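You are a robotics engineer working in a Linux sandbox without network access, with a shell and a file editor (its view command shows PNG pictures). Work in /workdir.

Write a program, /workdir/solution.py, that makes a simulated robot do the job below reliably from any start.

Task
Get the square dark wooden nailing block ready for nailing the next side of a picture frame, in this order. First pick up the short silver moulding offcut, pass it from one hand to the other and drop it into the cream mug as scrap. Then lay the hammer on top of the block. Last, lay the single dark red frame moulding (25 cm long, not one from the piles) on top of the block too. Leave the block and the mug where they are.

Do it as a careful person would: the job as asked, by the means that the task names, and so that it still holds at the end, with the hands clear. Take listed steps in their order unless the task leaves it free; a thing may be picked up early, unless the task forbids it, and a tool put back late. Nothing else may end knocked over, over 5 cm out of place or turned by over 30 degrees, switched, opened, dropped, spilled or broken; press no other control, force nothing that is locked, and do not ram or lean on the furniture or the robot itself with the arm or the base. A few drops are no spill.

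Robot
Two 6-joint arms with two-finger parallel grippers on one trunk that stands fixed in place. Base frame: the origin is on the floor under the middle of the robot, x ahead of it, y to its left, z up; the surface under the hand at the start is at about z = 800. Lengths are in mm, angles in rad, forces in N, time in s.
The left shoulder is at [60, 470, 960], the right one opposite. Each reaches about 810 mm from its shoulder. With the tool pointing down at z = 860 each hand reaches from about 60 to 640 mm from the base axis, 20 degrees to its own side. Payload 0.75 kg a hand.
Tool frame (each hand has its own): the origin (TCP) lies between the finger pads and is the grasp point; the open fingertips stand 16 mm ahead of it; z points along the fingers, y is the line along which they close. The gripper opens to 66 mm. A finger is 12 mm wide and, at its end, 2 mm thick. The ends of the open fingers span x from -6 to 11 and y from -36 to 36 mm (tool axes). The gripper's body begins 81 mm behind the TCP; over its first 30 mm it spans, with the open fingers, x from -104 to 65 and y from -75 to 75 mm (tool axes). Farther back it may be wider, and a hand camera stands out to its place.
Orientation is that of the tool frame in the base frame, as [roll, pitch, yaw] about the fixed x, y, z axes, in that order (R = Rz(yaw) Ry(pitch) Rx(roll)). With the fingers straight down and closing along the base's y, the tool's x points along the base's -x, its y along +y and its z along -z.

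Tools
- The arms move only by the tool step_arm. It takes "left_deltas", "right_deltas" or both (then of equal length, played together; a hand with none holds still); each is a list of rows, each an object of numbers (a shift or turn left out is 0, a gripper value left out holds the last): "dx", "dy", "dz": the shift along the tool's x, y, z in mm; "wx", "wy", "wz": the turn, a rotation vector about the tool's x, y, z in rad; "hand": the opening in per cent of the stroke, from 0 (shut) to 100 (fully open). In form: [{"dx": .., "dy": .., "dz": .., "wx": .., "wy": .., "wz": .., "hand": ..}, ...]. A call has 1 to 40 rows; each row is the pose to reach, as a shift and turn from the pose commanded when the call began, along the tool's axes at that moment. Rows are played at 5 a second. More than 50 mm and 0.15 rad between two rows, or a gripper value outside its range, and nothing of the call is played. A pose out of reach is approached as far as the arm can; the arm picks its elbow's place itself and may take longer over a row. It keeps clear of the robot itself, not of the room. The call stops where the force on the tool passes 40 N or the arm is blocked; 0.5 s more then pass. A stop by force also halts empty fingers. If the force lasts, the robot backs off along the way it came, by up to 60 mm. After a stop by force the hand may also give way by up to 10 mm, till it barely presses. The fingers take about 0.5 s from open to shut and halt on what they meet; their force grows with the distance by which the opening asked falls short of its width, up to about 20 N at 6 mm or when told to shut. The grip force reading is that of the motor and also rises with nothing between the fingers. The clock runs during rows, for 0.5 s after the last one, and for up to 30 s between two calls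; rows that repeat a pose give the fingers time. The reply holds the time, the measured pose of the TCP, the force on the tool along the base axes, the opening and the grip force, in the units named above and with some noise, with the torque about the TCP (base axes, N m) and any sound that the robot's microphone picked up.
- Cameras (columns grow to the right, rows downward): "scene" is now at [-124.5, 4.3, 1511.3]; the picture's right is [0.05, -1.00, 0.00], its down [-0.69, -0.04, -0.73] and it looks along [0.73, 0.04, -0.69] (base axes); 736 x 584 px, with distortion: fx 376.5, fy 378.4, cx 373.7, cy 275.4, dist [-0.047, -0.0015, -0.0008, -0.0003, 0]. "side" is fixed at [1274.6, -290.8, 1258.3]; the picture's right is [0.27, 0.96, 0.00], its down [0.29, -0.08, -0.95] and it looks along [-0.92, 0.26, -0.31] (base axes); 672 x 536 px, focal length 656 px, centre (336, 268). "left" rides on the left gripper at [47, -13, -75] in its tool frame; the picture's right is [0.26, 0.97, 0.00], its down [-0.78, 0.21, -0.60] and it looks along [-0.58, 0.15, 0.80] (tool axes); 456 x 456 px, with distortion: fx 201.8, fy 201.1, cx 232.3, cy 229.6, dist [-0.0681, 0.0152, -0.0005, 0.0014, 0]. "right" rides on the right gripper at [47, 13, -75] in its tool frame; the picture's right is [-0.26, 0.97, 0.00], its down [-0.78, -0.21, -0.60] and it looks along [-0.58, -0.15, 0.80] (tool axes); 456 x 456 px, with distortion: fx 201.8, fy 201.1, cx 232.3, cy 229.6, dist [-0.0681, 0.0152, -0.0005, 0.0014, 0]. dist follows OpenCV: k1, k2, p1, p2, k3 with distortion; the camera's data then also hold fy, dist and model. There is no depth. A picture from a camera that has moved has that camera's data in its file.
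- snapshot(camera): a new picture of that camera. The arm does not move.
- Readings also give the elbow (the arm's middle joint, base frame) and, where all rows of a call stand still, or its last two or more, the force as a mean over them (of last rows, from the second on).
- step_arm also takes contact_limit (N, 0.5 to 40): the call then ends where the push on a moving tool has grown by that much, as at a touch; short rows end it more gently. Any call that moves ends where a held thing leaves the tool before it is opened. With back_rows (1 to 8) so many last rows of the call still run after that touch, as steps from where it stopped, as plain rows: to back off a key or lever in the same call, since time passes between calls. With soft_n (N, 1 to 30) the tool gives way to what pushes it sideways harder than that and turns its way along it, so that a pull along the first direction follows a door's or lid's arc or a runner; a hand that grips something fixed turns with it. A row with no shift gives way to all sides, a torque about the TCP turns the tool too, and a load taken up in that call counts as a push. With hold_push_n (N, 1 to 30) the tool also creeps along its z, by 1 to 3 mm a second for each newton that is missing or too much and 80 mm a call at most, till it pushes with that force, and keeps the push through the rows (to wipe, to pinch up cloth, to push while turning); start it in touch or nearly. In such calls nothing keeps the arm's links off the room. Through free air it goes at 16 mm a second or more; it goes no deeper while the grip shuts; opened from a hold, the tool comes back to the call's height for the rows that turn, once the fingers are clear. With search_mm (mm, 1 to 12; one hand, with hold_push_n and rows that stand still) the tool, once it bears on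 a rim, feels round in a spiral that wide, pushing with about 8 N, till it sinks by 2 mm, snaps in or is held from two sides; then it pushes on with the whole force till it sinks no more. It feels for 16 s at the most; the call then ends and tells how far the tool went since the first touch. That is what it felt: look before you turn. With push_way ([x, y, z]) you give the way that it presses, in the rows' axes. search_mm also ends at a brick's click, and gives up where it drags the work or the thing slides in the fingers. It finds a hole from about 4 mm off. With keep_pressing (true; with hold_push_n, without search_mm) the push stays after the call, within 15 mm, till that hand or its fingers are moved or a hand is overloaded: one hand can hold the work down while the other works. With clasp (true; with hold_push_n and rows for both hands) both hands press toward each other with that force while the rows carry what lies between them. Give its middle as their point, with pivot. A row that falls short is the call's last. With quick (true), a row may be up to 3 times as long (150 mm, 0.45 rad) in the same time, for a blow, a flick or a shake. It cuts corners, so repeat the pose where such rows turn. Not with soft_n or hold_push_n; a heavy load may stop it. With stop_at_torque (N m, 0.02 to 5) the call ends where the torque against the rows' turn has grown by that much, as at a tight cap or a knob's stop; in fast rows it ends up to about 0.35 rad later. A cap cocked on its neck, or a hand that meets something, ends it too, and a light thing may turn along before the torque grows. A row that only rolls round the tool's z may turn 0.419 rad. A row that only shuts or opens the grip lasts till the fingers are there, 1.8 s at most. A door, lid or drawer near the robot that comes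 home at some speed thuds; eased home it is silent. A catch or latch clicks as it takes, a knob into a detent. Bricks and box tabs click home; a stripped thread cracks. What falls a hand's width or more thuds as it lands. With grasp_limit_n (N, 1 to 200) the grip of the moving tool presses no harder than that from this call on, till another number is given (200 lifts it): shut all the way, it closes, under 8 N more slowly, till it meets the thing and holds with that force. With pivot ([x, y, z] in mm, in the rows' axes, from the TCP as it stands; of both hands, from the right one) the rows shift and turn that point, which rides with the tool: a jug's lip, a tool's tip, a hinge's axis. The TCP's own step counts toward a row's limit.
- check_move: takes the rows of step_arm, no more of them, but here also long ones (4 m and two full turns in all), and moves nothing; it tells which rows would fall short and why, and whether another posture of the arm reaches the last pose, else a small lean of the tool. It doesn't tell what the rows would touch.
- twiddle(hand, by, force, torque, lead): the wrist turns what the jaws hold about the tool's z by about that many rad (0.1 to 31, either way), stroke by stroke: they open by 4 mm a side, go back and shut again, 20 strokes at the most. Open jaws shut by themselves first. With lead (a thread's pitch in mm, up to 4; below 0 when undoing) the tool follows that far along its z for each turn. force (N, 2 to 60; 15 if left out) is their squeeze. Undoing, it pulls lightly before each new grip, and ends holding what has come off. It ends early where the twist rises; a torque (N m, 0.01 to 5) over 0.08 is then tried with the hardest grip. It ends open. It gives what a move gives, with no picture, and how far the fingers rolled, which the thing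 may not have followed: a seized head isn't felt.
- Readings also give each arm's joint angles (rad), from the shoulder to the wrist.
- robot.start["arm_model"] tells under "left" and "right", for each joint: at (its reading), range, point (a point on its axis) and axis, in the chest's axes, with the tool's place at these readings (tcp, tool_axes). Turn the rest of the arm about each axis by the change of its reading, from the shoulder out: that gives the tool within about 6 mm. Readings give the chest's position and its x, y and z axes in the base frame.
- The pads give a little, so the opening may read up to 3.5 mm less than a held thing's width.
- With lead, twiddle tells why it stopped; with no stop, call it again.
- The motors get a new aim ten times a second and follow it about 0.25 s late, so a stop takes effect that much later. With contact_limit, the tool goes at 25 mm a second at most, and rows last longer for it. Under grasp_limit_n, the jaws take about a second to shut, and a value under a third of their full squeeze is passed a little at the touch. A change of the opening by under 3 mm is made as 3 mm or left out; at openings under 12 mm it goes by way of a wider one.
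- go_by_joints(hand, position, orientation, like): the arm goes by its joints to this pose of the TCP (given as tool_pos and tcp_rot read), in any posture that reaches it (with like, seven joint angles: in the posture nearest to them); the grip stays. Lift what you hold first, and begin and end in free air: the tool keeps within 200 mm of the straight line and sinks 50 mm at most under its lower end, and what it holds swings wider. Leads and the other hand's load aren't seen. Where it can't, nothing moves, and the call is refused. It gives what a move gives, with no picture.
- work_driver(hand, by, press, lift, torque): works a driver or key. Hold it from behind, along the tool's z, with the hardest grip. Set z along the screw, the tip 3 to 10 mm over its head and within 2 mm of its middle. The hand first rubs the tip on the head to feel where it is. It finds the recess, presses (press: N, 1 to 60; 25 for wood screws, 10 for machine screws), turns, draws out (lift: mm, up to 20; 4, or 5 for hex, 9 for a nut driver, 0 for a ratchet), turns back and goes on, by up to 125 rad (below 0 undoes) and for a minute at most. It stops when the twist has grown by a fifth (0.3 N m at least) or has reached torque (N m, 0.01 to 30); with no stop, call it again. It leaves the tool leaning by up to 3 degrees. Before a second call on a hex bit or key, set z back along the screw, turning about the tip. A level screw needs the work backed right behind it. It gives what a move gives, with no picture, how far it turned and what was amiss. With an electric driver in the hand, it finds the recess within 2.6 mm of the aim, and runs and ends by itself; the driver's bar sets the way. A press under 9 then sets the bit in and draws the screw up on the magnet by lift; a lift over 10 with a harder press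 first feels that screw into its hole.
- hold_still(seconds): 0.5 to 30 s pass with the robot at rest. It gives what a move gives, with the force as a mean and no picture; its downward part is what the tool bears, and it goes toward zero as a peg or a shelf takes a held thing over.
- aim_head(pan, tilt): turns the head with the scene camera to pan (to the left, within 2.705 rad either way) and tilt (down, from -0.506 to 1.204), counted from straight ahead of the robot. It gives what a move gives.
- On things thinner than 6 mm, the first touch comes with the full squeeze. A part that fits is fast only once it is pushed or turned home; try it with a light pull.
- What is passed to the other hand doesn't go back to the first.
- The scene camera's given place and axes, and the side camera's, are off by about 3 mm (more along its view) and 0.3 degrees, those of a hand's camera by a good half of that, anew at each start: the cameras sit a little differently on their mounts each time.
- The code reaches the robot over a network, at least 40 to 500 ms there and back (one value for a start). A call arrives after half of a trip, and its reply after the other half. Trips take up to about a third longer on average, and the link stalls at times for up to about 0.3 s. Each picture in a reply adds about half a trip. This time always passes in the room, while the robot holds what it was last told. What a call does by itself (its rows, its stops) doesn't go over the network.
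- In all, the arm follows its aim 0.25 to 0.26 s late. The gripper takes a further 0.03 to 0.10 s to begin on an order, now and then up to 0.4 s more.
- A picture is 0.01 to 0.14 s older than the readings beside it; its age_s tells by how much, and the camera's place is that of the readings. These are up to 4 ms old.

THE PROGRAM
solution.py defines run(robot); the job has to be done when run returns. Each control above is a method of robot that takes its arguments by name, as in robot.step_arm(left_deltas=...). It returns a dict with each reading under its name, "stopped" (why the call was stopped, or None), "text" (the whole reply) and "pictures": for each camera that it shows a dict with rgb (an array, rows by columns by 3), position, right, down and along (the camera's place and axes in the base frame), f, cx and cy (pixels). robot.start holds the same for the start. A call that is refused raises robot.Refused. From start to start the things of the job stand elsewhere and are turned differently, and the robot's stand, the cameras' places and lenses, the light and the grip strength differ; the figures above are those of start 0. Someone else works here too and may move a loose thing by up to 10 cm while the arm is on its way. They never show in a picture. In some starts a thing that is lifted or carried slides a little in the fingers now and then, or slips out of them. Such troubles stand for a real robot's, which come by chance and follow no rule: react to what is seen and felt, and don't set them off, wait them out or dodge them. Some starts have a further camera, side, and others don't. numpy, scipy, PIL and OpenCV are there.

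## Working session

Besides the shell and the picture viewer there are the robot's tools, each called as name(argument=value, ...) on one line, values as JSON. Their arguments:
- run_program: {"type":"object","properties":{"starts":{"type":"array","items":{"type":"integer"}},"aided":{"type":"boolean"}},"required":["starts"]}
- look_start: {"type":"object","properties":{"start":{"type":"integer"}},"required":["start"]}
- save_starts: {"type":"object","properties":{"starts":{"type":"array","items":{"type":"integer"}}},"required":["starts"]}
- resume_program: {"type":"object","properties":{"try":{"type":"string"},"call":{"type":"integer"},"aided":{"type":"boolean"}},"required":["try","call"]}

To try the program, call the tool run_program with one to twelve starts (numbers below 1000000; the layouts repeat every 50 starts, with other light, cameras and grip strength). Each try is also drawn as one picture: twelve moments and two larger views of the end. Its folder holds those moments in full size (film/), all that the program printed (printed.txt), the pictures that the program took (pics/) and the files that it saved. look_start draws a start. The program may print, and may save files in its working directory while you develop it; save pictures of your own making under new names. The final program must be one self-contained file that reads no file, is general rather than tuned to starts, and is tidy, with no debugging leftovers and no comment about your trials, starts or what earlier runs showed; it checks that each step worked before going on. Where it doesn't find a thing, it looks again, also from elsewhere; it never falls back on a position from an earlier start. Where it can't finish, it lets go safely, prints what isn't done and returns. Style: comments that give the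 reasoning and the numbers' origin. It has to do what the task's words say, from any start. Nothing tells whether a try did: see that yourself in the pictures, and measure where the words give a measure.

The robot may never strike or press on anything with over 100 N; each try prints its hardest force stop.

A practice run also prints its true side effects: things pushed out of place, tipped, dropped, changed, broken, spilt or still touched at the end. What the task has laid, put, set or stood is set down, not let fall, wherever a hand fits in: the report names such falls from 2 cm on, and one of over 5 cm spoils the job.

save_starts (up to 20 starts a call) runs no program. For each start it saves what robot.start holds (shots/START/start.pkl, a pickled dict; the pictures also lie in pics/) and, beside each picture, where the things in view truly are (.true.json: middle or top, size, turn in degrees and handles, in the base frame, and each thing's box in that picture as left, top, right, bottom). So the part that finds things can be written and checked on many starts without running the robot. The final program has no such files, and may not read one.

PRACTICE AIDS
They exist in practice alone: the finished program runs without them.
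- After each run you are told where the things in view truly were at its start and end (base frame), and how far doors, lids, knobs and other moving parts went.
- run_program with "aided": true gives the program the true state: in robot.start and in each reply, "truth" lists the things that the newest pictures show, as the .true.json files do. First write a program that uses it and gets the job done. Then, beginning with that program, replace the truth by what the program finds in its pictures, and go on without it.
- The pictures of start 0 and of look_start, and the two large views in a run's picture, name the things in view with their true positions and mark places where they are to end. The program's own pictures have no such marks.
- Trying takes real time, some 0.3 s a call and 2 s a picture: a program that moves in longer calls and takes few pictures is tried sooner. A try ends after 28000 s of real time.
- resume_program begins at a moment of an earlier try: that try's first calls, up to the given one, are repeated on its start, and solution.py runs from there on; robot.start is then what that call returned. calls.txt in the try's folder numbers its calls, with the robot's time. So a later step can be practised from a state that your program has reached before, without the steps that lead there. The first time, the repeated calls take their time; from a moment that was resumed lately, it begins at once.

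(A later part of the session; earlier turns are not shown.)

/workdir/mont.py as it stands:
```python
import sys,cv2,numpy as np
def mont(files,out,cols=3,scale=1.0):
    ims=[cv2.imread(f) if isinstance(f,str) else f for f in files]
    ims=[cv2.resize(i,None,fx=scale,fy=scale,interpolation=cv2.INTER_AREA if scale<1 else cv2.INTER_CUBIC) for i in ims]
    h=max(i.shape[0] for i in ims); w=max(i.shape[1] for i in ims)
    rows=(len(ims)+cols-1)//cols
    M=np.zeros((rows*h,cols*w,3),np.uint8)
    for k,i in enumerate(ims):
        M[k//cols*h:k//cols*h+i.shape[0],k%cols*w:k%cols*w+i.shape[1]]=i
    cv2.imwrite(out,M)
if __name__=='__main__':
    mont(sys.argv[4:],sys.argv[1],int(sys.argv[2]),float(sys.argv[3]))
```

View /workdir/v/m1.png

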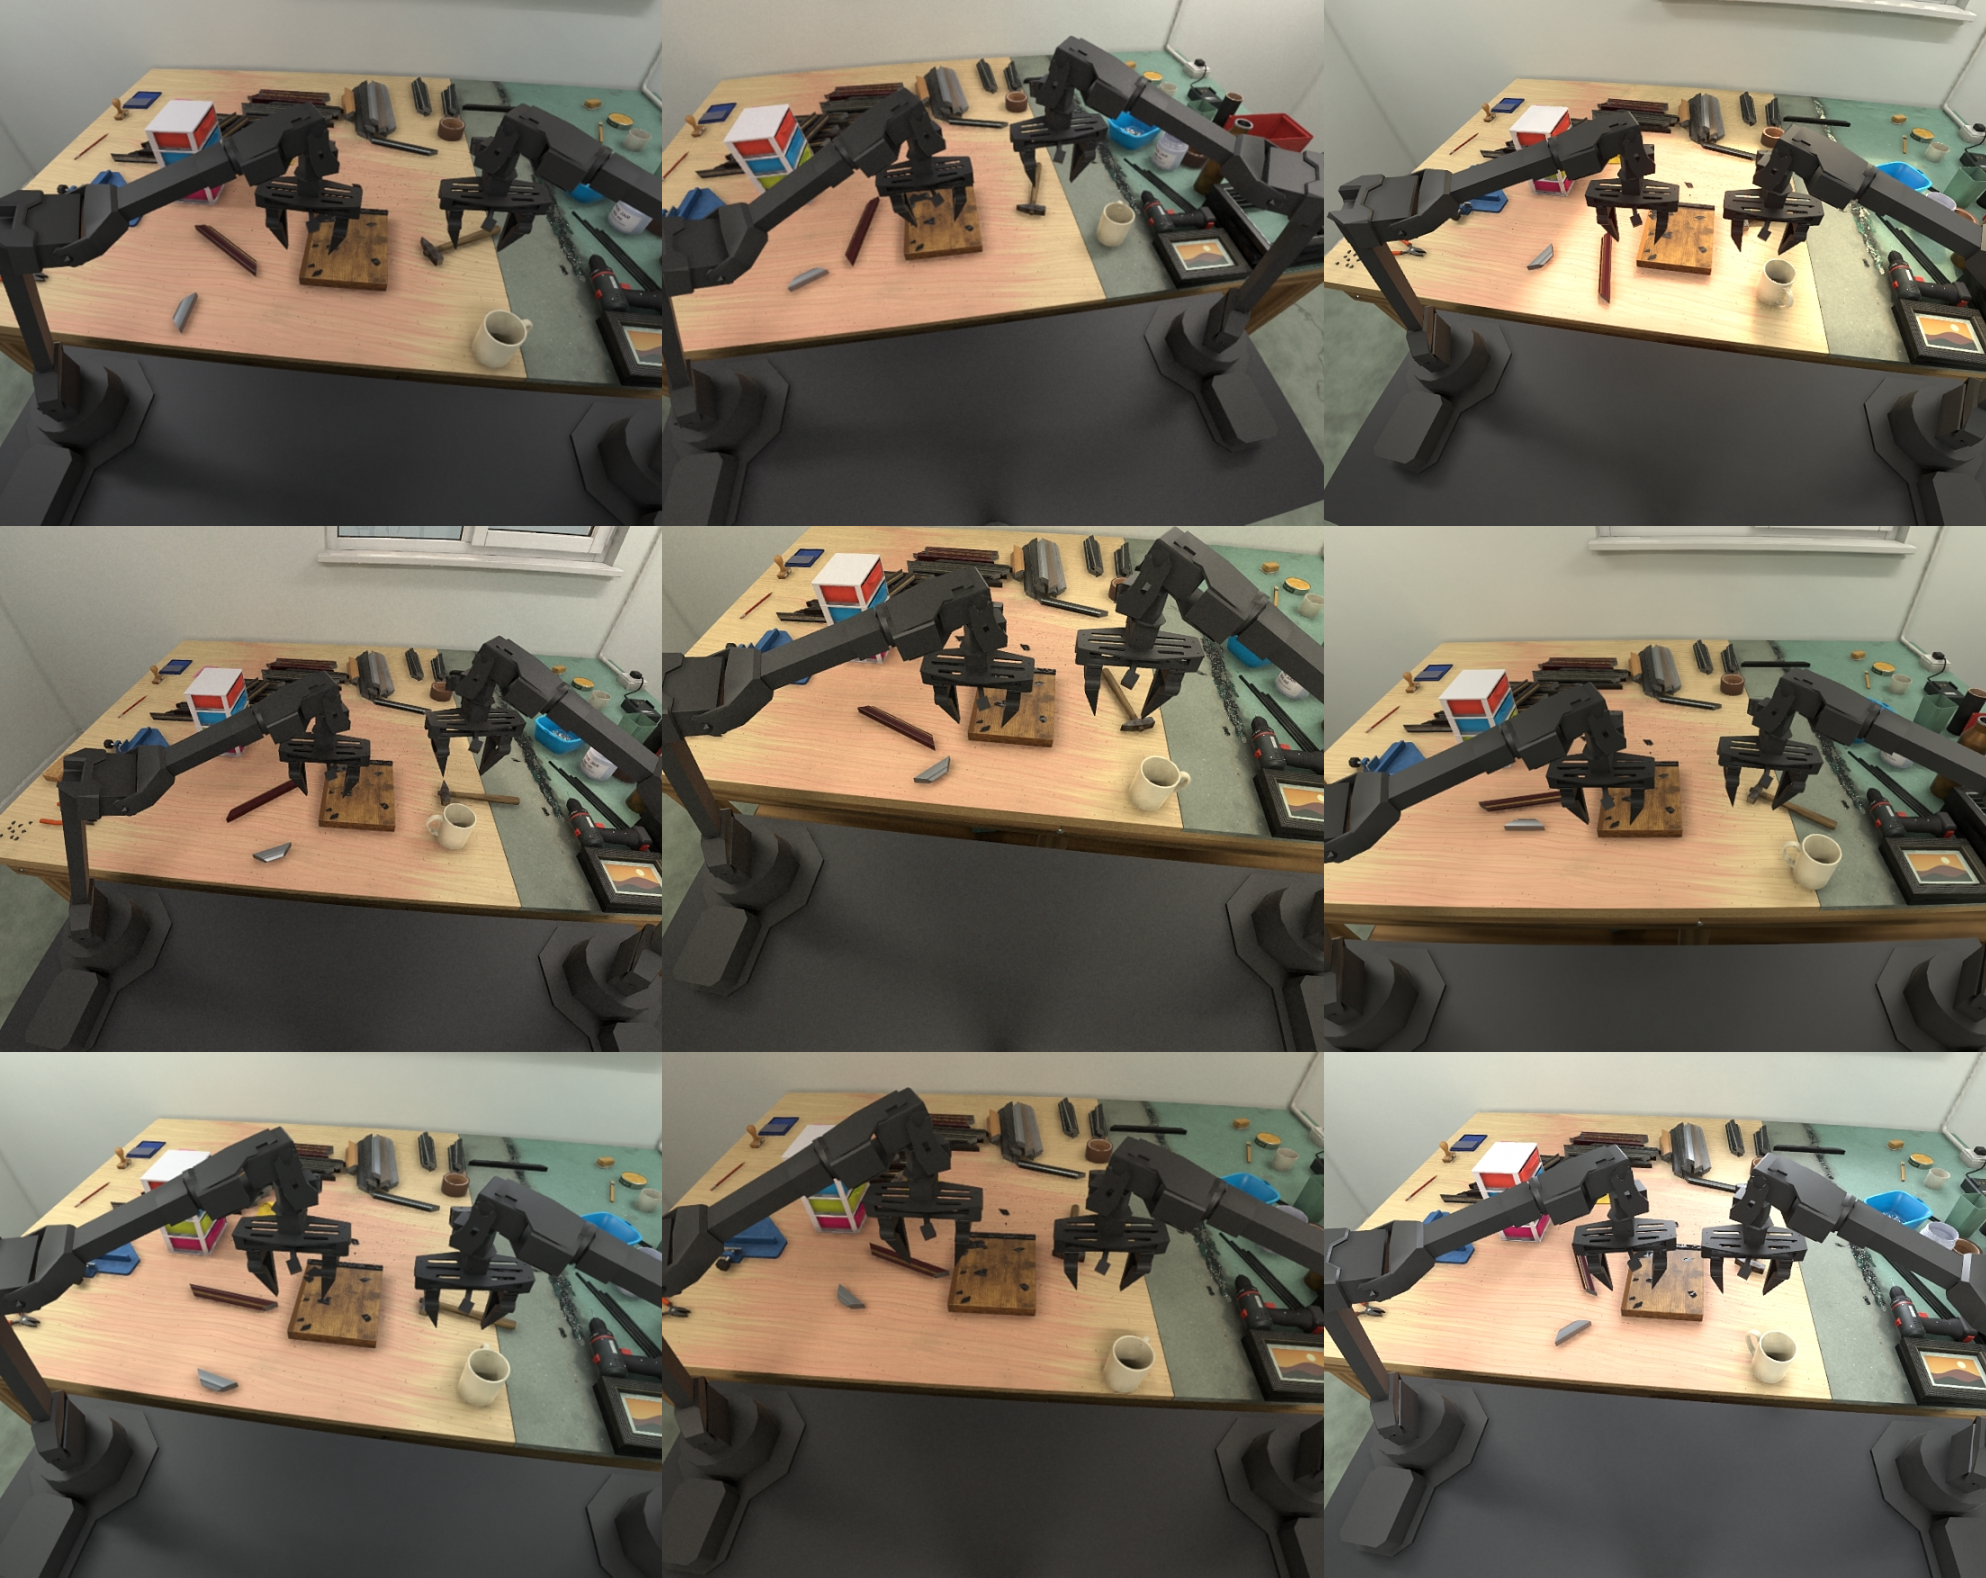

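```bash
cd /workdir; cat > crop.py <<'E'
import cv2,json,numpy as np,sys
from mont import mont
def crops(name,cam,starts,size=200,pad=8):
    out=[]
    for s in starts:
        im=cv2.imread(f'shots/{s}/pics/000_{cam}.png')
        if im is None: continue
        for t in json.load(open(f'shots/{s}/pics/000_{cam}.true.json'))['things']:
            if name in t['name'] and 'box' in t:
                l,tp,r,b=t['box']; c=((l+r)/2,(tp+b)/2); h=max(r-l,b-tp)/2+pad
                k=size/(2*h)
                M=np.array([[k,0,size/2-k*c[0]],[0,k,size/2-k*c[1]]])
                o=cv2.warpAffine(im,M,(size,size),flags=cv2.INTER_CUBIC)
                cv2.putText(o,f"{s} {t['yaw']:.0f}",(3,14),0,0.5,(0,255,0),1)
                out.append(o)
    return out
if __name__=='__main__':
    o=crops('silver','side',range(12),260)+crops('hammer','side',range(6),260)+crops('nailing','side',range(3),260)+crops('twenty','side',range(3),260)
    mont(o,'v/c.png',6)
E
python3 crop.py; ls shots/*/pics/000_side.png | wc -l
```

```text
40
```

View /workdir/v/c.png

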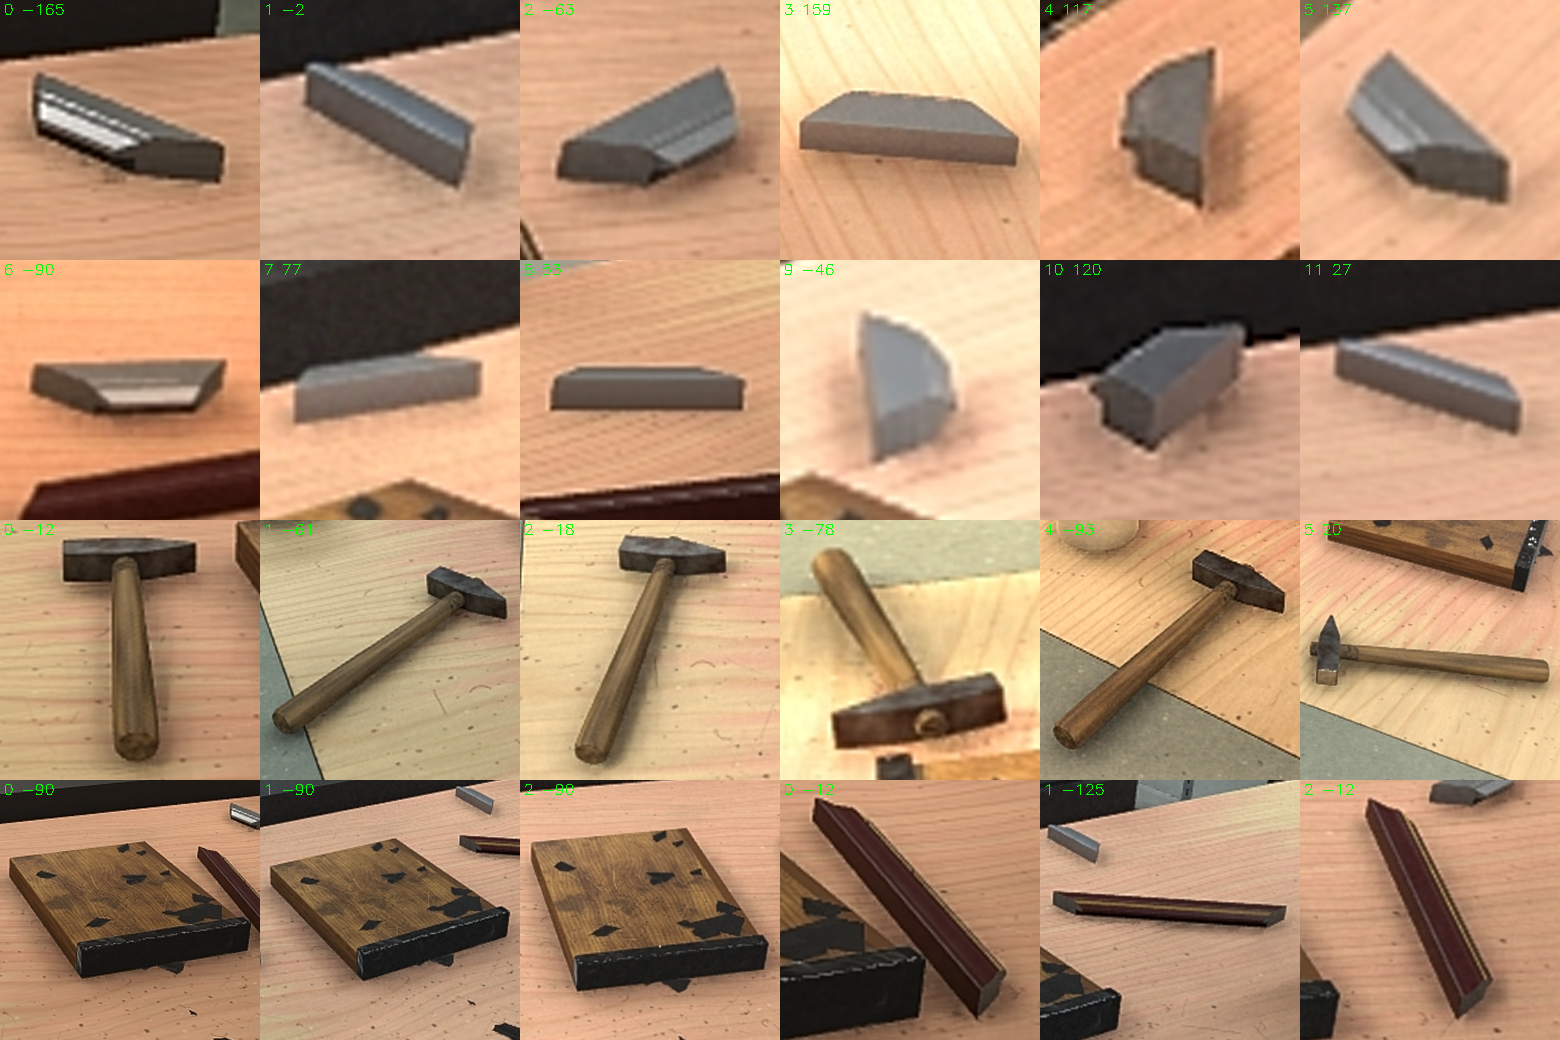

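```bash
cd /workdir
cat > solution.py <<'E'
import numpy as np, pickle, time
from scipy.spatial.transform import Rotation as Rot
LOG=[]
def rec(tag,r):
    LOG.append((tag,r))
    print(tag,'t',r.get('t'),'stopped',r.get('stopped'),'pics',list(r.get('pictures',{})))
    return r
def pose(r,h):
    return np.array(r[h+'_tool_pos']),Rot.from_euler('xyz',r[h+'_tcp_rot']).as_matrix()
def down(yaw,tilt=0):
    return Rot.from_euler('z',yaw).as_matrix()@Rot.from_euler('y',-tilt).as_matrix()@np.diag([-1.,1,-1])
class B:
    def __init__(s,robot):
        s.robot=robot; s.r=robot.start
    def move(s,tag,hand=None,**t):
        d={}
        n=1
        for h,(p,R) in t.items():
            p0,R0=pose(s.r,h)
            dp=R0.T@(np.array(p)-p0); w=Rot.from_matrix(R0.T@R).as_rotvec()
            d[h]=(dp,w); n=max(n,int(np.ceil(np.linalg.norm(dp)/35)),int(np.ceil(np.linalg.norm(w)/0.12)))
        a={}
        for h,(dp,w) in d.items():
            rows=[]
            for k in list(range(1,n+1))+[n]:
                f=k/n
                row=dict(zip(['dx','dy','dz','wx','wy','wz'],map(float,np.r_[dp*f,w*f])))
                if hand is not None: row['hand']=hand
                rows.append(row)
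            a[h+'_deltas']=rows
        s.r=rec(tag,s.robot.step_arm(**a))
        for h,(p,R) in t.items():
            p0,R0=pose(s.r,h)
            print('   ',h,'err',np.round(p0-p,1),np.round(np.degrees(Rot.from_matrix(R0@R.T).as_rotvec()),1),'F',s.r[h+'_wrist_force'],'q',s.r[h+'_joint angles'])
    def snap(s,tag,c):
        return rec(tag,s.robot.snapshot(camera=c))
def run(robot):
    b=B(robot); rec('start',robot.start)
    try:
        b.move('park',left=([330,470,1100],down(0)),right=([330,-470,1100],down(0)))
        print(b.r['text']); print([k for k in b.r])
        r=rec('head',robot.aim_head(pan=0,tilt=0.85)); print(r['text'])
        r=b.snap('scene','scene'); print(r['text']); print([k for k in r])
        T={t['name'][:6]+('T' if 'top' in t else ''):t for t in r['truth']} if isinstance(r['truth'],list) else r['truth']
        print(T)
        o=np.array(T['silver']['centre']); hm=np.array(T['hammer']['centre']); m=np.array(T['twenty']['centre']); mug=np.array(T['mug']['centre'])
        for yaw in (0,-0.8,0.8):
            b.move('hover',left=(o+[0,0,150],down(yaw)),right=(hm+[0,0,170],down(yaw)))
            b.snap('l','left'); b.snap('r','right')
        ya=np.radians(T['silver']['yaw']); ya=(ya+np.pi/2)%np.pi-np.pi/2
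        yh=np.radians(T['hammer']['yaw'])
        for z in (100,60,60,60,35):
            b.move('low',left=(o+[0,0,z],down(ya)),right=(hm+[0,0,z],down(yh)))
            b.snap('l','left'); b.snap('r','right')
        b.snap('scene','scene'); b.snap('side','side')
        b.move('up',left=(o+[0,0,200],down(ya)),right=(hm+[0,0,200],down(yh)))
    finally:
        pickle.dump(LOG,open('log.pkl','wb'))
E
```

```text
(no output)
```

run_program(starts=[0], aided=true)

```text
start 0: the program ran to its end; ended at 23 s after 30 calls; force stops 0; side effects: offcut was dragged, not carried; picture: runs/003_start0/film.png
truly, at the start (base frame, mm): silver moulding offcut middle [326.0, 430.0, 809.0], turned -165.0 degrees; mug middle [402.0, -352.0, 847.0], turned -95.0 degrees; hammer middle [498.0, -95.0, 810.0], turned -12.0 degrees; nailing block top [522.0, 100.0, 830.0], turned -91.0 degrees; twenty-five centimetre red frame moulding middle [544.0, 271.0, 809.0], turned -12.0 degrees; nailing block middle [530.0, 100.0, 818.0], turned -90.0 degrees
truly, at the end (base frame, mm): silver moulding offcut middle [380.0, 454.0, 809.0], turned -165.0 degrees; mug middle [402.0, -352.0, 847.0], turned -95.0 degrees; hammer middle [498.0, -95.0, 810.0], turned -12.0 degrees; nailing block top [522.0, 100.0, 830.0], turned -91.0 degrees; twenty-five centimetre red frame moulding middle [544.0, 271.0, 809.0], turned -12.0 degrees; nailing block middle [530.0, 100.0, 818.0], turned -90.0 degrees; drill speed switch middle [423.0, -487.0, 826.0], slid to 0.0 (shut 0.0, open 10.0); drill clutch ring middle [487.0, -518.0, 825.0], turned to -0.0 degrees (shut 0.0, open 288.0); blue mini drawer middle [748.0, 556.0, 938.0], slid to -0.0 (shut 0.0, open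 88.0); drill chuck middle [520.0, -520.0, 824.0], turned to -0.0 degrees (shut 0.0, open 360.0); red mini drawer middle [748.0, 556.0, 996.0], slid to 0.0 (shut 0.0, open 88.0); front clamp screw middle [508.0, 810.0, 823.0], turned to 0.0 degrees (shut 0.0, open 1440.0); mini drawer tower middle [748.0, 562.0, 919.0], turned -90.0 degrees
truly, parts that move: drill speed switch slides from 0 (shut) to 10 (open) mm: 0 at the start, 0 to 0 on the way, 0 at the end; drill trigger slides from 0 (shut) to 8 (open) mm: -0 at the start, -0 to -0 on the way, -0 at the end; drill clutch ring turns from 0 (shut) to 288 (open) degrees: -0 at the start, -0 to -0 on the way, -0 at the end; rear battery catch turns from 0 (shut) to 10 (open) degrees: -0 at the start, -0 to -0 on the way, -0 at the end; drill chuck turns from 0 (shut) to 360 (open) degrees: -0 at the start, -0 to -0 on the way, -0 at the end; red mini drawer slides from 0 (shut) to 88 (open) mm: 0 at the start, 0 to 0 on the way, 0 at the end; blue mini drawer slides from 0 (shut) to 88 (open) mm: -0 at the start, -0 to -0 on the way, -0 at the end; front clamp screw turns from 0 (shut) to 1440 (open) degrees: 0 at the start, 0 to 0 on the way, 0 at the end
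93, 0.96, 0.0, 0.272, -0.005, 1.913, 0.867]
l t None stopped None pics ['left']
r t None stopped None pics ['right']
hover t 11.4 stopped None pics []
    left err [1.1 0.5 3.5] [  0.1  -0.8 -39.6] F [-1.6, 0.9, 4.9] q [0.147, -0.243, 0.0, 2.164, 0.0, 1.208, 0.255]
    right err [ -5.7 -12.9   4. ] [  0.2  -0.5 -43.6] F [-0.9, -1.0, 4.0] q [0.698, 0.986, 0.0, 0.218, -0.005, 1.932, 0.658]
l t None stopped None pics ['left']
r t None stopped None pics ['right']
low t 13.4 stopped None pics []
    left err [0.8 0.1 0.5] [-0.  -0.1  0.2] F [0.4, 1.0, 7.4] q [0.148, -0.152, 0.0, 2.271, 0.0, 1.023, 0.412]
    right err [  0.1  -0.1 -13.2] [-1.   0.9  0.3] F [2.0, 0.9, -0.2] q [0.709, 0.977, 0.0, 0.532, -0.002, 1.656, 0.911]
l t None stopped None pics ['left']
r t None stopped None pics ['right']
low t 15.3 stopped None pics []
    left err [-0.2 -0.8  0.9] [-0.  -0.   0.1] F [1.2, 0.3, 7.8] q [0.152, -0.065, 0.0, 2.339, 0.0, 0.869, 0.415]
    right err [ -1.7  -1.  -11. ] [-0.7  0.8 -0.1] F [30.3, 25.0, -1.4] q [0.709, 0.958, 0.0, 0.698, 0.0, 1.506, 0.918]
l t None stopped None pics ['left']
r t None stopped None pics ['right']
low t 16.9 stopped None pics []
    left err [-0.6 -0.6 -0.7] [-0.  -0.   0.1] F [1.0, -0.6, 7.2] q [0.152, -0.063, 0.0, 2.34, 0.0, 0.864, 0.415]
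    right err [-1.   0.6 -0.6] [ 0.1  0.2 -0.1] F [15.3, 12.6, -4.3] q [0.709, 0.937, 0.0, 0.702, 0.003, 1.503, 0.918]
l t None stopped None pics ['left']
r t None stopped None pics ['right']
low t 18.5 stopped None pics []
    left err [-0.8 -0.1 -1. ] [-0.  -0.  -0.3] F [-4.2, -0.4, 1.5] q [0.15, -0.061, 0.0, 2.342, 0.0, 0.864, 0.405]
    right err [-0.9  0.6  0.1] [ 0.1  0.1 -0.1] F [8.4, 7.0, -5.7] q [0.709, 0.935, 0.0, 0.702, 0.003, 1.504, 0.918]
l t None stopped None pics ['left']
r t None stopped None pics ['right']
low t 20.2 stopped None pics []
    left err [0.9 0.4 1.1] [ 0.1  0.1 -0.2] F [0.8, -1.0, 8.0] q [0.147, 0.005, 0.0, 2.365, 0.0, 0.777, 0.405]
    right err [2.  1.3 9.6] [ 0.7 -1.1  0.3] F [21.8, 18.1, 1.2] q [0.709, 0.937, 0.0, 0.754, -0.002, 1.429, 0.911]
l t None stopped None pics ['left']
r t None stopped None pics ['right']
scene t None stopped None pics ['scene']
side t None stopped None pics ['side']
up t 22.8 stopped None pics []
    left err [ -3.3   0.9 -45.8] [ 0.3  2.  -0.1] F [3.3, 0.0, -9.5] q [0.147, -0.225, 0.0, 2.145, 0.0, 1.258, 0.407]
    right err [  0.7  -1.  -48.2] [ 0.9 -1.4  0.1] F [-12.4, -10.5, -1.6] q [0.707, 0.993, 0.0, 0.281, -0.003, 1.84, 0.913]
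```

```bash
cd /workdir; ls runs runs/003_start0 runs/003_start0/pics | head -70 | tr '\n' ' '; head -c 4500 runs/003_start0/printed.txt; cat runs/003_start0/calls.txt | head -12 | cut -c1-200
```

```text
runs: 003_start0  runs/003_start0: calls.txt film film.png log.pkl pics printed.txt solution.py  runs/003_start0/pics: 000_left.json 000_left.png 000_right.json 000_right.png 000_scene.json 000_scene.png 000_side.json 000_side.png 003_scene.json 003_scene.png 005_left.json 005_left.png 006_right.json 006_right.png 009_left.json 009_left.png 010_right.json 010_right.png 012_left.json 012_left.png 013_right.json 013_right.png 015_left.json 015_left.png 016_right.json 016_right.png 019_left.json 019_left.png 020_right.json 020_right.png 022_left.json 022_left.png 023_right.json 023_right.png 025_left.json 025_left.png 026_right.json 026_right.png 028_left.json 028_left.png 030_right.json 030_right.png 031_scene.json 031_scene.png 032_side.json 032_side.png start t 0.0 stopped None pics ['scene', 'right', 'left', 'side']
park t 3.0 stopped None pics []
    left err [ 0.3  0.8 -5.9] [-0.8  1.  -0. ] F [-2.1, -1.8, -8.4] q [-0.014, -0.278, 0.0, 1.752, 0.014, 1.684, -0.014]
    right err [-0.7  0.8 -1.7] [0.7 0.6 0.1] F [2.8, 1.3, 2.7] q [-0.007, -0.283, 0.0, 1.742, 0.012, 1.695, -0.007]
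t: 3.0
left_tool_pos: [330.3, 470.8, 1094.1]
left_tcp_rot: [-3.128, -0.017, -3.142]
left_wrist_force: [-2.1, -1.8, -8.4]
left_torque: [0.08, -0.34, 0.07]
left_gripper_width: 66.0
left_gripper_force: 0.1
left_joint angles: [-0.014, -0.278, 0.0, 1.752, 0.014, 1.684, -0.014]
left_elbow: [34.7, 470.0, 1264.9]
right_tool_pos: [329.3, -469.2, 1098.3]
right_tcp_rot: [3.13, -0.01, -3.14]
right_wrist_force: [2.8, 1.3, 2.7]
right_torque: [-0.12, 0.42, -0.02]
right_gripper_width: 66.0
right_gripper_force: 0.0
right_joint angles: [-0.007, -0.283, 0.0, 1.742, 0.012, 1.695, -0.007]
right_elbow: [34.0, -470.1, 1265.0]
left joints allow a turn about the tool's z of: [2.967, -2.967]
right joints allow a turn about the tool's z of: [2.967, -2.967]
chest position: [-0.0, 0.2, 960.0]
chest axes: [[1.0, 0.0, 0.0], [0.0, 1.0, 0.0], [0.0, 0.0, 1.0]]
head pan, tilt: [0.052, 0.757]
['stopped', 'text', 't', 'left_tool_pos', 'left_tcp_rot', 'left_wrist_force', 'left_torque', 'left_gripper_width', 'left_gripper_force', 'left_joint angles', 'left_elbow', 'right_tool_pos', 'right_tcp_rot', 'right_wrist_force', 'right_torque', 'right_gripper_width', 'right_gripper_force', 'right_joint angles', 'right_elbow', "left joints allow a turn about the tool's z of", "right joints allow a turn about the tool's z of", 'chest position', 'chest axes', 'head pan, tilt', 'truth', 'pictures']
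head t 4.3 stopped None pics []
t: 4.3
left_tool_pos: [330.4, 470.9, 1094.4]
left_tcp_rot: [-3.128, -0.016, -3.142]
left_wrist_force: [1.6, -0.1, -3.3]
left_torque: [0.1, -0.25, 0.02]
left_gripper_width: 66.0
left_gripper_force: 0.0
left_joint angles: [-0.014, -0.278, 0.0, 1.751, 0.014, 1.684, -0.014]
left_elbow: [34.7, 470.0, 1264.9]
right_tool_pos: [329.4, -469.3, 1098.3]
right_tcp_rot: [3.127, -0.01, 3.142]
right_wrist_force: [0.8, 1.8, 1.5]
right_torque: [-0.07, 0.39, -0.02]
right_gripper_width: 66.0
right_gripper_force: 0.1
right_joint angles: [-0.007, -0.283, 0.0, 1.742, 0.014, 1.695, -0.007]
right_elbow: [34.0, -470.1, 1265.0]
chest position: [-0.0, 0.2, 960.0]
chest axes: [[1.0, 0.0, 0.0], [0.0, 1.0, 0.0], [0.0, 0.0, 1.0]]
head pan, tilt: [0.002, 0.852]
scene t None stopped None pics ['scene']
taken
['stopped', 'text', 'taken', 'truth', 'pictures']
{'silver': {'name': 'silver moulding offcut', 'centre': [326.0, 430.0, 809.0], 'size': [100.0, 30.0, 18.0], 'yaw': -165.0, 'tilt': 0, 'foot_top_z': [800.0, 818.0]}, 'mug': {'name': 'mug', 'centre': [402.0, -352.0, 847.0], 'size': [116.0, 78.0, 95.0], 'yaw': -95.0, 'tilt': 0, 'foot_top_z': [800.0, 895.0], 'handles': [[397.0, -405.0, 855.0]]}, 'hammer': {'name': 'hammer', 'centre': [498.0, -95.0, 810.0], 'size': [234.0, 87.0, 21.0], 'yaw': -12.0, 'tilt': 0, 'foot_top_z': [800.0, 821.0], 'handles': [[549.0, -109.0, 810.0]]}, 'nailinT': {'name': 'nailing block', 'top': [522.0, 100.0, 830.0], 'size': [190.0, 220.0], 'yaw': -91.0}, 'twenty': {'name': 'twenty-five centimetre red frame moulding', 'centre': [544.0, 271.0, 809.0], 'size': [251.0, 30.0, 18.0], 'yaw': -12.0, 'tilt': 0, 'foot_top_z': [800.0, 818.0]}, 'drill ': {'name': 'drill chuck', 'centre': [520.0, -520.0, 824.0], 'moves': 'turns', 'axis': [1.0, -0.06, -0.01], 'pivot':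 [524.0, -520.0, 824.0], 'now': -0.0, 'shut_open': [0.0, 360.0]}, 'charco': {'name': 'charcoal picture frame', 'centre': [294.0, -574.0, 827.0], 'size': [200.0, 150.0, 18.0], 'yaw': -92.0, 'tilt': 0, 'foot_top_z': [818.0, 836.0]}, 'cordle': {'name': 'cordless drill', 'centre': [423.0, -560.0, 825.0], 'size': [100.0, 52.0, 144.0], 'yaw': -3.0, 'tilt': 90, 'foot_top_z': [799.0, 852.0]}, 'black ': {'name': 'black spacer strip', 'centre': [566.0, -621.0, 803.0], 'size': [225.0, 7.0, 6.0], 'yaw': -161.0, 'tilt': 0, 'foot_top_z': [800.0, 806.0]}, 'rear b': {'name': 'rear battery catch', 'centre': [385.0, -649.0, 826.0], 'handles': [[383.0, -645.0, 826.0]], 'moves': 'turns', 'axis': [-0.01, 0.0, -1.0], 'pivot': [386.0, -658.0, 826.0], 'now': -0.0, 'shut_open': [0.0, 10.0]}, 'bronze': {'name': 'bronze water bottle', 'centre': [555.0, -742.0, 919.0], 'size': [70.0, 68.0, 238.0], 'yaw': -90.0, 'tilt': 0, 'foot_top_z': [800.0, 1038.0]}}
hover t 8.0 stopped None pics []
    left err [1.1 3.0 s step_arm
2 4.3 s aim_head
3 4.5 s snapshot
4 8.0 s step_arm
5 8.1 s snapshot
6 8.4 s snapshot
7 9.6 s step_arm
8 9.8 s snapshot
9 10.0 s snapshot
10 11.4 s step_arm
11 11.6 s snapshot
12 11.8 s snapshot
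```

View /workdir/runs/003_start0/film.png

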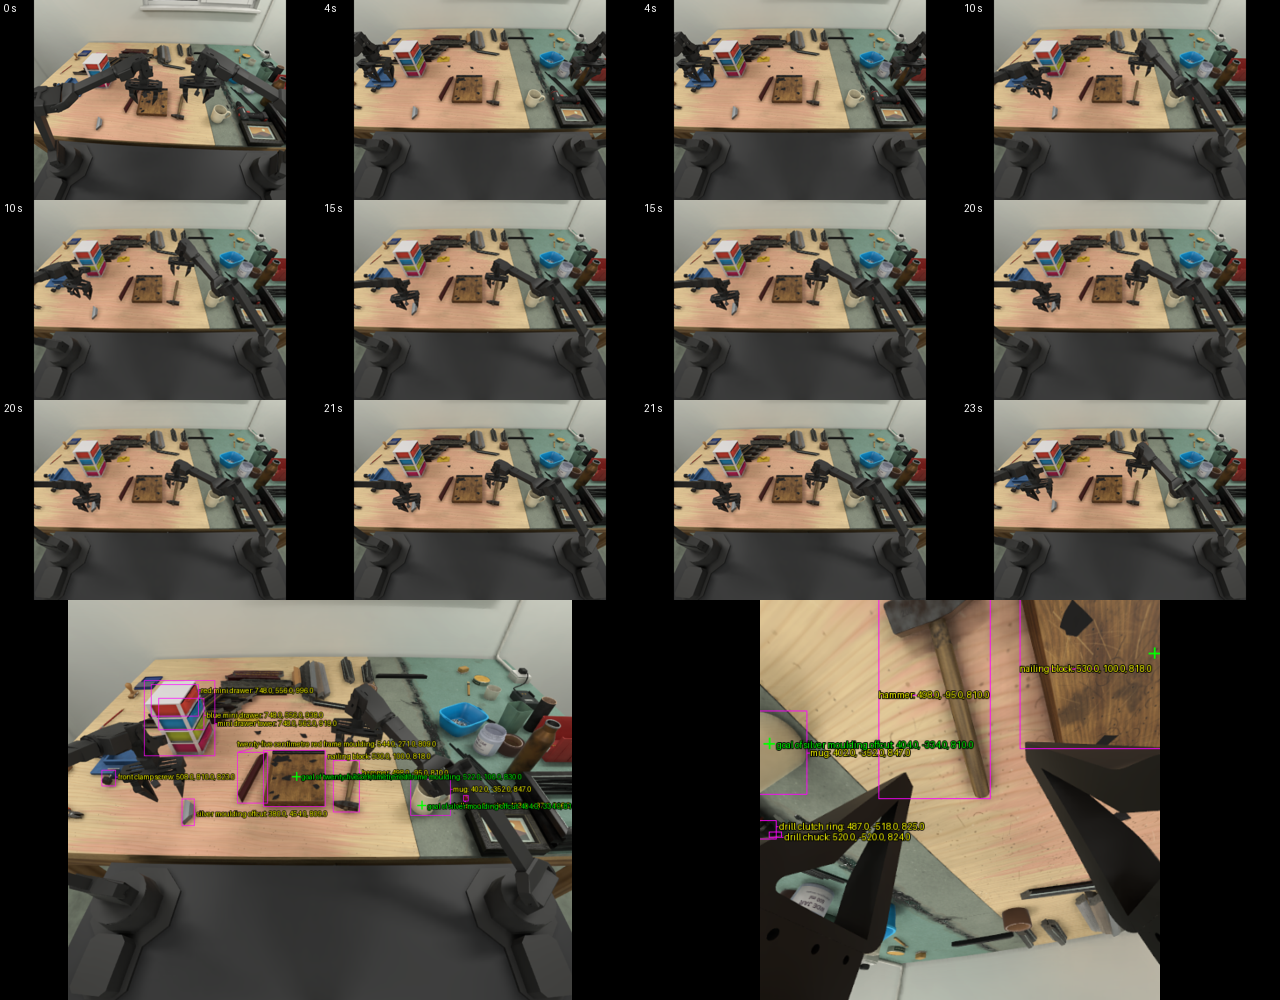

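```bash
cd /workdir; grep -A2 -E "^(hover|low|up)" runs/003_start0/printed.txt | head -14 | cut -c1-170; python3 - <<'E'
import pickle
L=pickle.load(open('runs/003_start0/log.pkl','rb'))
for tag,r in L:
    if tag in('hover',): print(r['text'][:400].replace('\n',' | '))
    if tag=='l': print([t['centre'] for t in r['truth'] if 'silver' in t['name']])
E
python3 mont.py v/m.png 4 1 runs/003_start0/pics/0{05,09,12,15}_left.png runs/003_start0/pics/0{19,28}_left.png runs/003_start0/pics/0{16,30}_right.png
```

```text
hover t 8.0 stopped None pics []
    left err [1.7 0.4 9.2] [-0.4 -1.4  0. ] F [-0.5, 1.3, 6.6] q [0.145, -0.255, 0.0, 2.155, 0.003, 1.215, 0.141]
    right err [ -3.3 -18.2   4.2] [-0.3 -0.1  0. ] F [-2.3, -2.9, 2.1] q [0.689, 0.986, 0.0, 0.216, -0.005, 1.943, 0.688]
--
hover t 9.6 stopped None pics []
    left err [1.  0.3 5.9] [-0.6 -1.  33.1] F [0.6, 0.7, 6.3] q [0.147, -0.25, 0.0, 2.164, 0.002, 1.208, -0.077]
    right err [ -4.9 -16.5   2.8] [-0.4  0.1 35.7] F [-8.0, -8.0, -0.3] q [0.693, 0.96, 0.0, 0.272, -0.005, 1.913, 0.867]
--
hover t 11.4 stopped None pics []
    left err [1.1 0.5 3.5] [  0.1  -0.8 -39.6] F [-1.6, 0.9, 4.9] q [0.147, -0.243, 0.0, 2.164, 0.0, 1.208, 0.255]
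    right err [ -5.7 -12.9   4. ] [  0.2  -0.5 -43.6] F [-0.9, -1.0, 4.0] q [0.698, 0.986, 0.0, 0.218, -0.005, 1.932, 0.658]
--
low t 13.4 stopped None pics []
    left err [0.8 0.1 0.5] [-0.  -0.1  0.2] F [0.4, 1.0, 7.4] q [0.148, -0.152, 0.0, 2.271, 0.0, 1.023, 0.412]
t: 8.0 | left_tool_pos: [327.7, 430.4, 968.2] | left_tcp_rot: [-3.135, 0.025, -3.141] | left_wrist_force: [-0.5, 1.3, 6.6] | left_torque: [0.02, 0.43, -0.03] | left_gripper_width: 66.0 | left_gripper_force: 0.0 | left_joint angles: [0.145, -0.255, 0.0, 2.155, 0.003, 1.215, 0.141] | left_elbow: [42.1, 473.0, 1265.1] | right_tool_pos: [494.7, -113.2, 984.2] | right_tcp_rot: [-3.137, 0.001, 3.142] | right_wrist_force: [-2
[[326.0, 430.0, 809.0]]
t: 9.6 | left_tool_pos: [327.0, 430.3, 964.9] | left_tcp_rot: [-3.141, 0.021, 2.92] | left_wrist_force: [0.6, 0.7, 6.3] | left_torque: [0.11, 0.43, 0.03] | left_gripper_width: 66.0 | left_gripper_force: 0.0 | left_joint angles: [0.147, -0.25, 0.0, 2.164, 0.002, 1.208, -0.077] | left_elbow: [44.0, 472.0, 1265.1] | right_tool_pos: [493.1, -111.5, 982.8] | right_tcp_rot: [-3.134, 0.002, 2.965] | right_wrist_force: [-8.0, 
[[326.0, 430.0, 809.0]]
t: 11.4 | left_tool_pos: [327.1, 430.5, 962.5] | left_tcp_rot: [-3.138, 0.013, -3.033] | left_wrist_force: [-1.6, 0.9, 4.9] | left_torque: [-0.05, 0.36, 0.02] | left_gripper_width: 66.0 | left_gripper_force: 0.2 | left_joint angles: [0.147, -0.243, 0.0, 2.164, 0.0, 1.208, 0.255] | left_elbow: [45.9, 472.0, 1266.0] | right_tool_pos: [492.3, -107.9, 984.0] | right_tcp_rot: [-3.142, 0.009, -3.103] | right_wrist_force: [-0
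[[326.0, 430.0, 809.0]]
[[326.0, 430.0, 809.0]]
[[380.0, 454.0, 809.0]]
[[380.0, 454.0, 809.0]]
[[380.0, 454.0, 809.0]]
[[380.0, 454.0, 809.0]]
```

View /workdir/v/m.png

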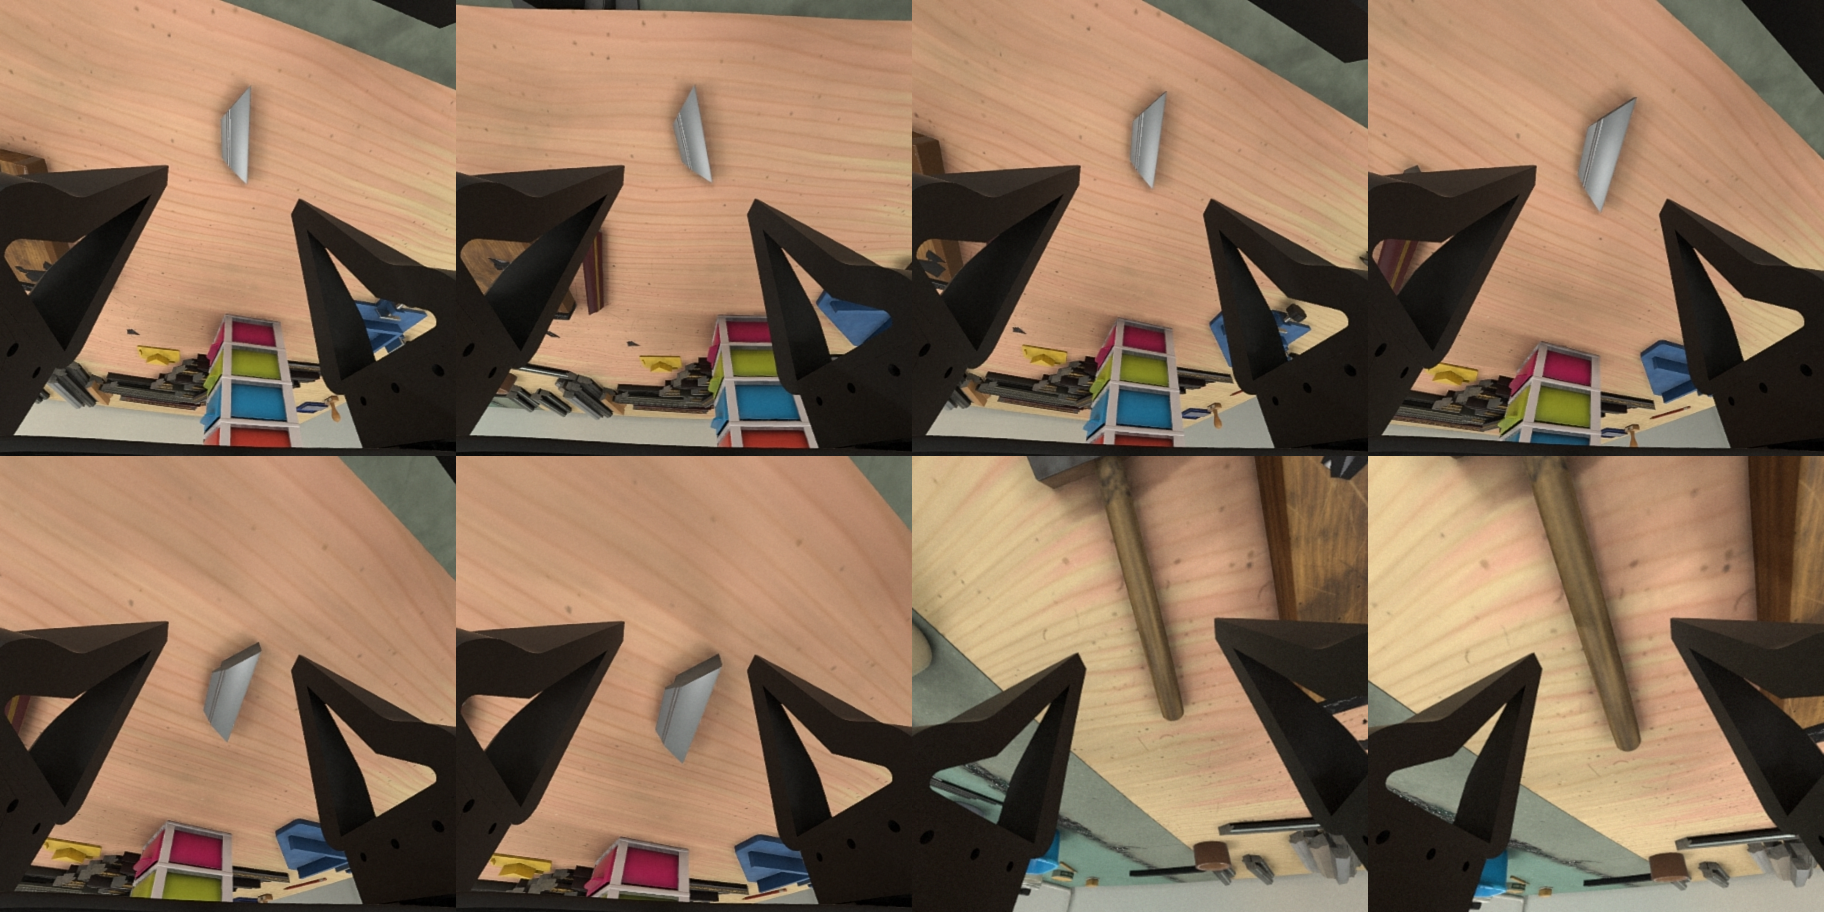

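```bash
cd /workdir; python3 - <<'E'
import pickle
L=pickle.load(open('runs/003_start0/log.pkl','rb'))
for tag,r in L:
    if tag in('hover','up'): print([l for l in r['text'].split('\n') if not l.startswith(('left_','right_','chest','head','t:'))])
E
cat > geo.py <<'E'
import numpy as np, cv2
from scipy.spatial.transform import Rotation as Rot
class Cam:
    def __init__(s,p):
        s.rgb=p.get('rgb'); s.pos=np.array(p['position'],float)
        R=np.array([p['right'],p['down'],p['along']],float).T
        u,_,vt=np.linalg.svd(R); s.R=u@vt
        s.f=np.array([p['f'],p.get('fy',p['f'])]); s.c=np.array([p['cx'],p['cy']]); s.dist=np.array(p.get('dist',np.zeros(5)),float)
    def proj(s,P):
        Q=(np.asarray(P,float)-s.pos)@s.R
        z=np.maximum(Q[...,2],1e-3); x=Q[...,0]/z; y=Q[...,1]/z
        r2=np.minimum(x*x+y*y,4.0); k1,k2,p1,p2,k3=s.dist
        g=1+r2*(k1+r2*(k2+r2*k3))
        return np.stack([x*g+2*p1*x*y+p2*(r2+2*x*x),y*g+p1*(r2+2*y*y)+2*p2*x*y],-1)*s.f+s.c
    def ray(s,uv):
        K=np.array([[s.f[0],0,s.c[0]],[0,s.f[1],s.c[1]],[0,0,1]])
        n=cv2.undistortPoints(np.array(uv,float).reshape(-1,1,2),K,s.dist).reshape(-1,2)
        return np.c_[n,np.ones(len(n))]@s.R.T
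    def on(s,uv,z):
        d=s.ray(uv); return s.pos+d*((z-s.pos[2])/d[:,2:3])
    def ortho(s,x0,x1,y0,y1,z,res,img=None):
        X,Y=np.meshgrid(np.arange(x1,x0,-res),np.arange(y1,y0,-res),indexing='ij')
        uv=s.proj(np.stack([X,Y,np.full_like(X,z,dtype=float)],-1)).astype(np.float32)
        return cv2.remap(s.rgb if img is None else img,uv[...,0],uv[...,1],cv2.INTER_LINEAR)
def load(png):
    import json
    d=json.load(open(png[:-4]+'.json')); d['rgb']=cv2.imread(png)[...,::-1].copy(); return Cam(d)
E
python3 - <<'E'
from geo import *
from mont import mont
P='runs/003_start0/pics/'
o=[]
for f in ['003_scene','000_left','000_right','005_left','006_right','000_side']:
    c=load(P+f+'.png'); im=c.ortho(150,900,-550,650,800,2)[...,::-1].copy()
    for x in range(200,900,100):
        for y in range(-500,650,100): cv2.circle(im,(int((650-y)/2),int((900-x)/2)),1,(255,0,0),-1)
    o.append(im)
mont(o,'v/m.png',3)
E
```

```text
['right hand out of reach, approached as far as the arm can: row 13 (row 13: the arm is stretched; short by 17.0 mm and 0.0 rad)', "left joints allow a turn about the tool's z of: [3.142, -2.793]", "right joints allow a turn about the tool's z of: [2.269, -3.665]"]
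['right hand out of reach, approached as far as the arm can: row 2 (row 2: the arm is stretched; short by 3.0 mm and 0.052 rad)', "left joints allow a turn about the tool's z of: [2.967, -3.142]", "right joints allow a turn about the tool's z of: [2.094, -3.84]"]
['right hand out of reach, approached as far as the arm can: row 3 (row 3: the arm is stretched; short by 4.0 mm and 0.105 rad)', "left joints allow a turn about the tool's z of: [3.316, -2.793]", "right joints allow a turn about the tool's z of: [2.269, -3.665]"]
['right hand out of reach, approached as far as the arm can: row 4 (row 4: the arm is stretched; short by 31.0 mm and 0.0 rad)', "left joints allow a turn about the tool's z of: [3.316, -2.618]", "right joints allow a turn about the tool's z of: [2.094, -3.84]"]
```

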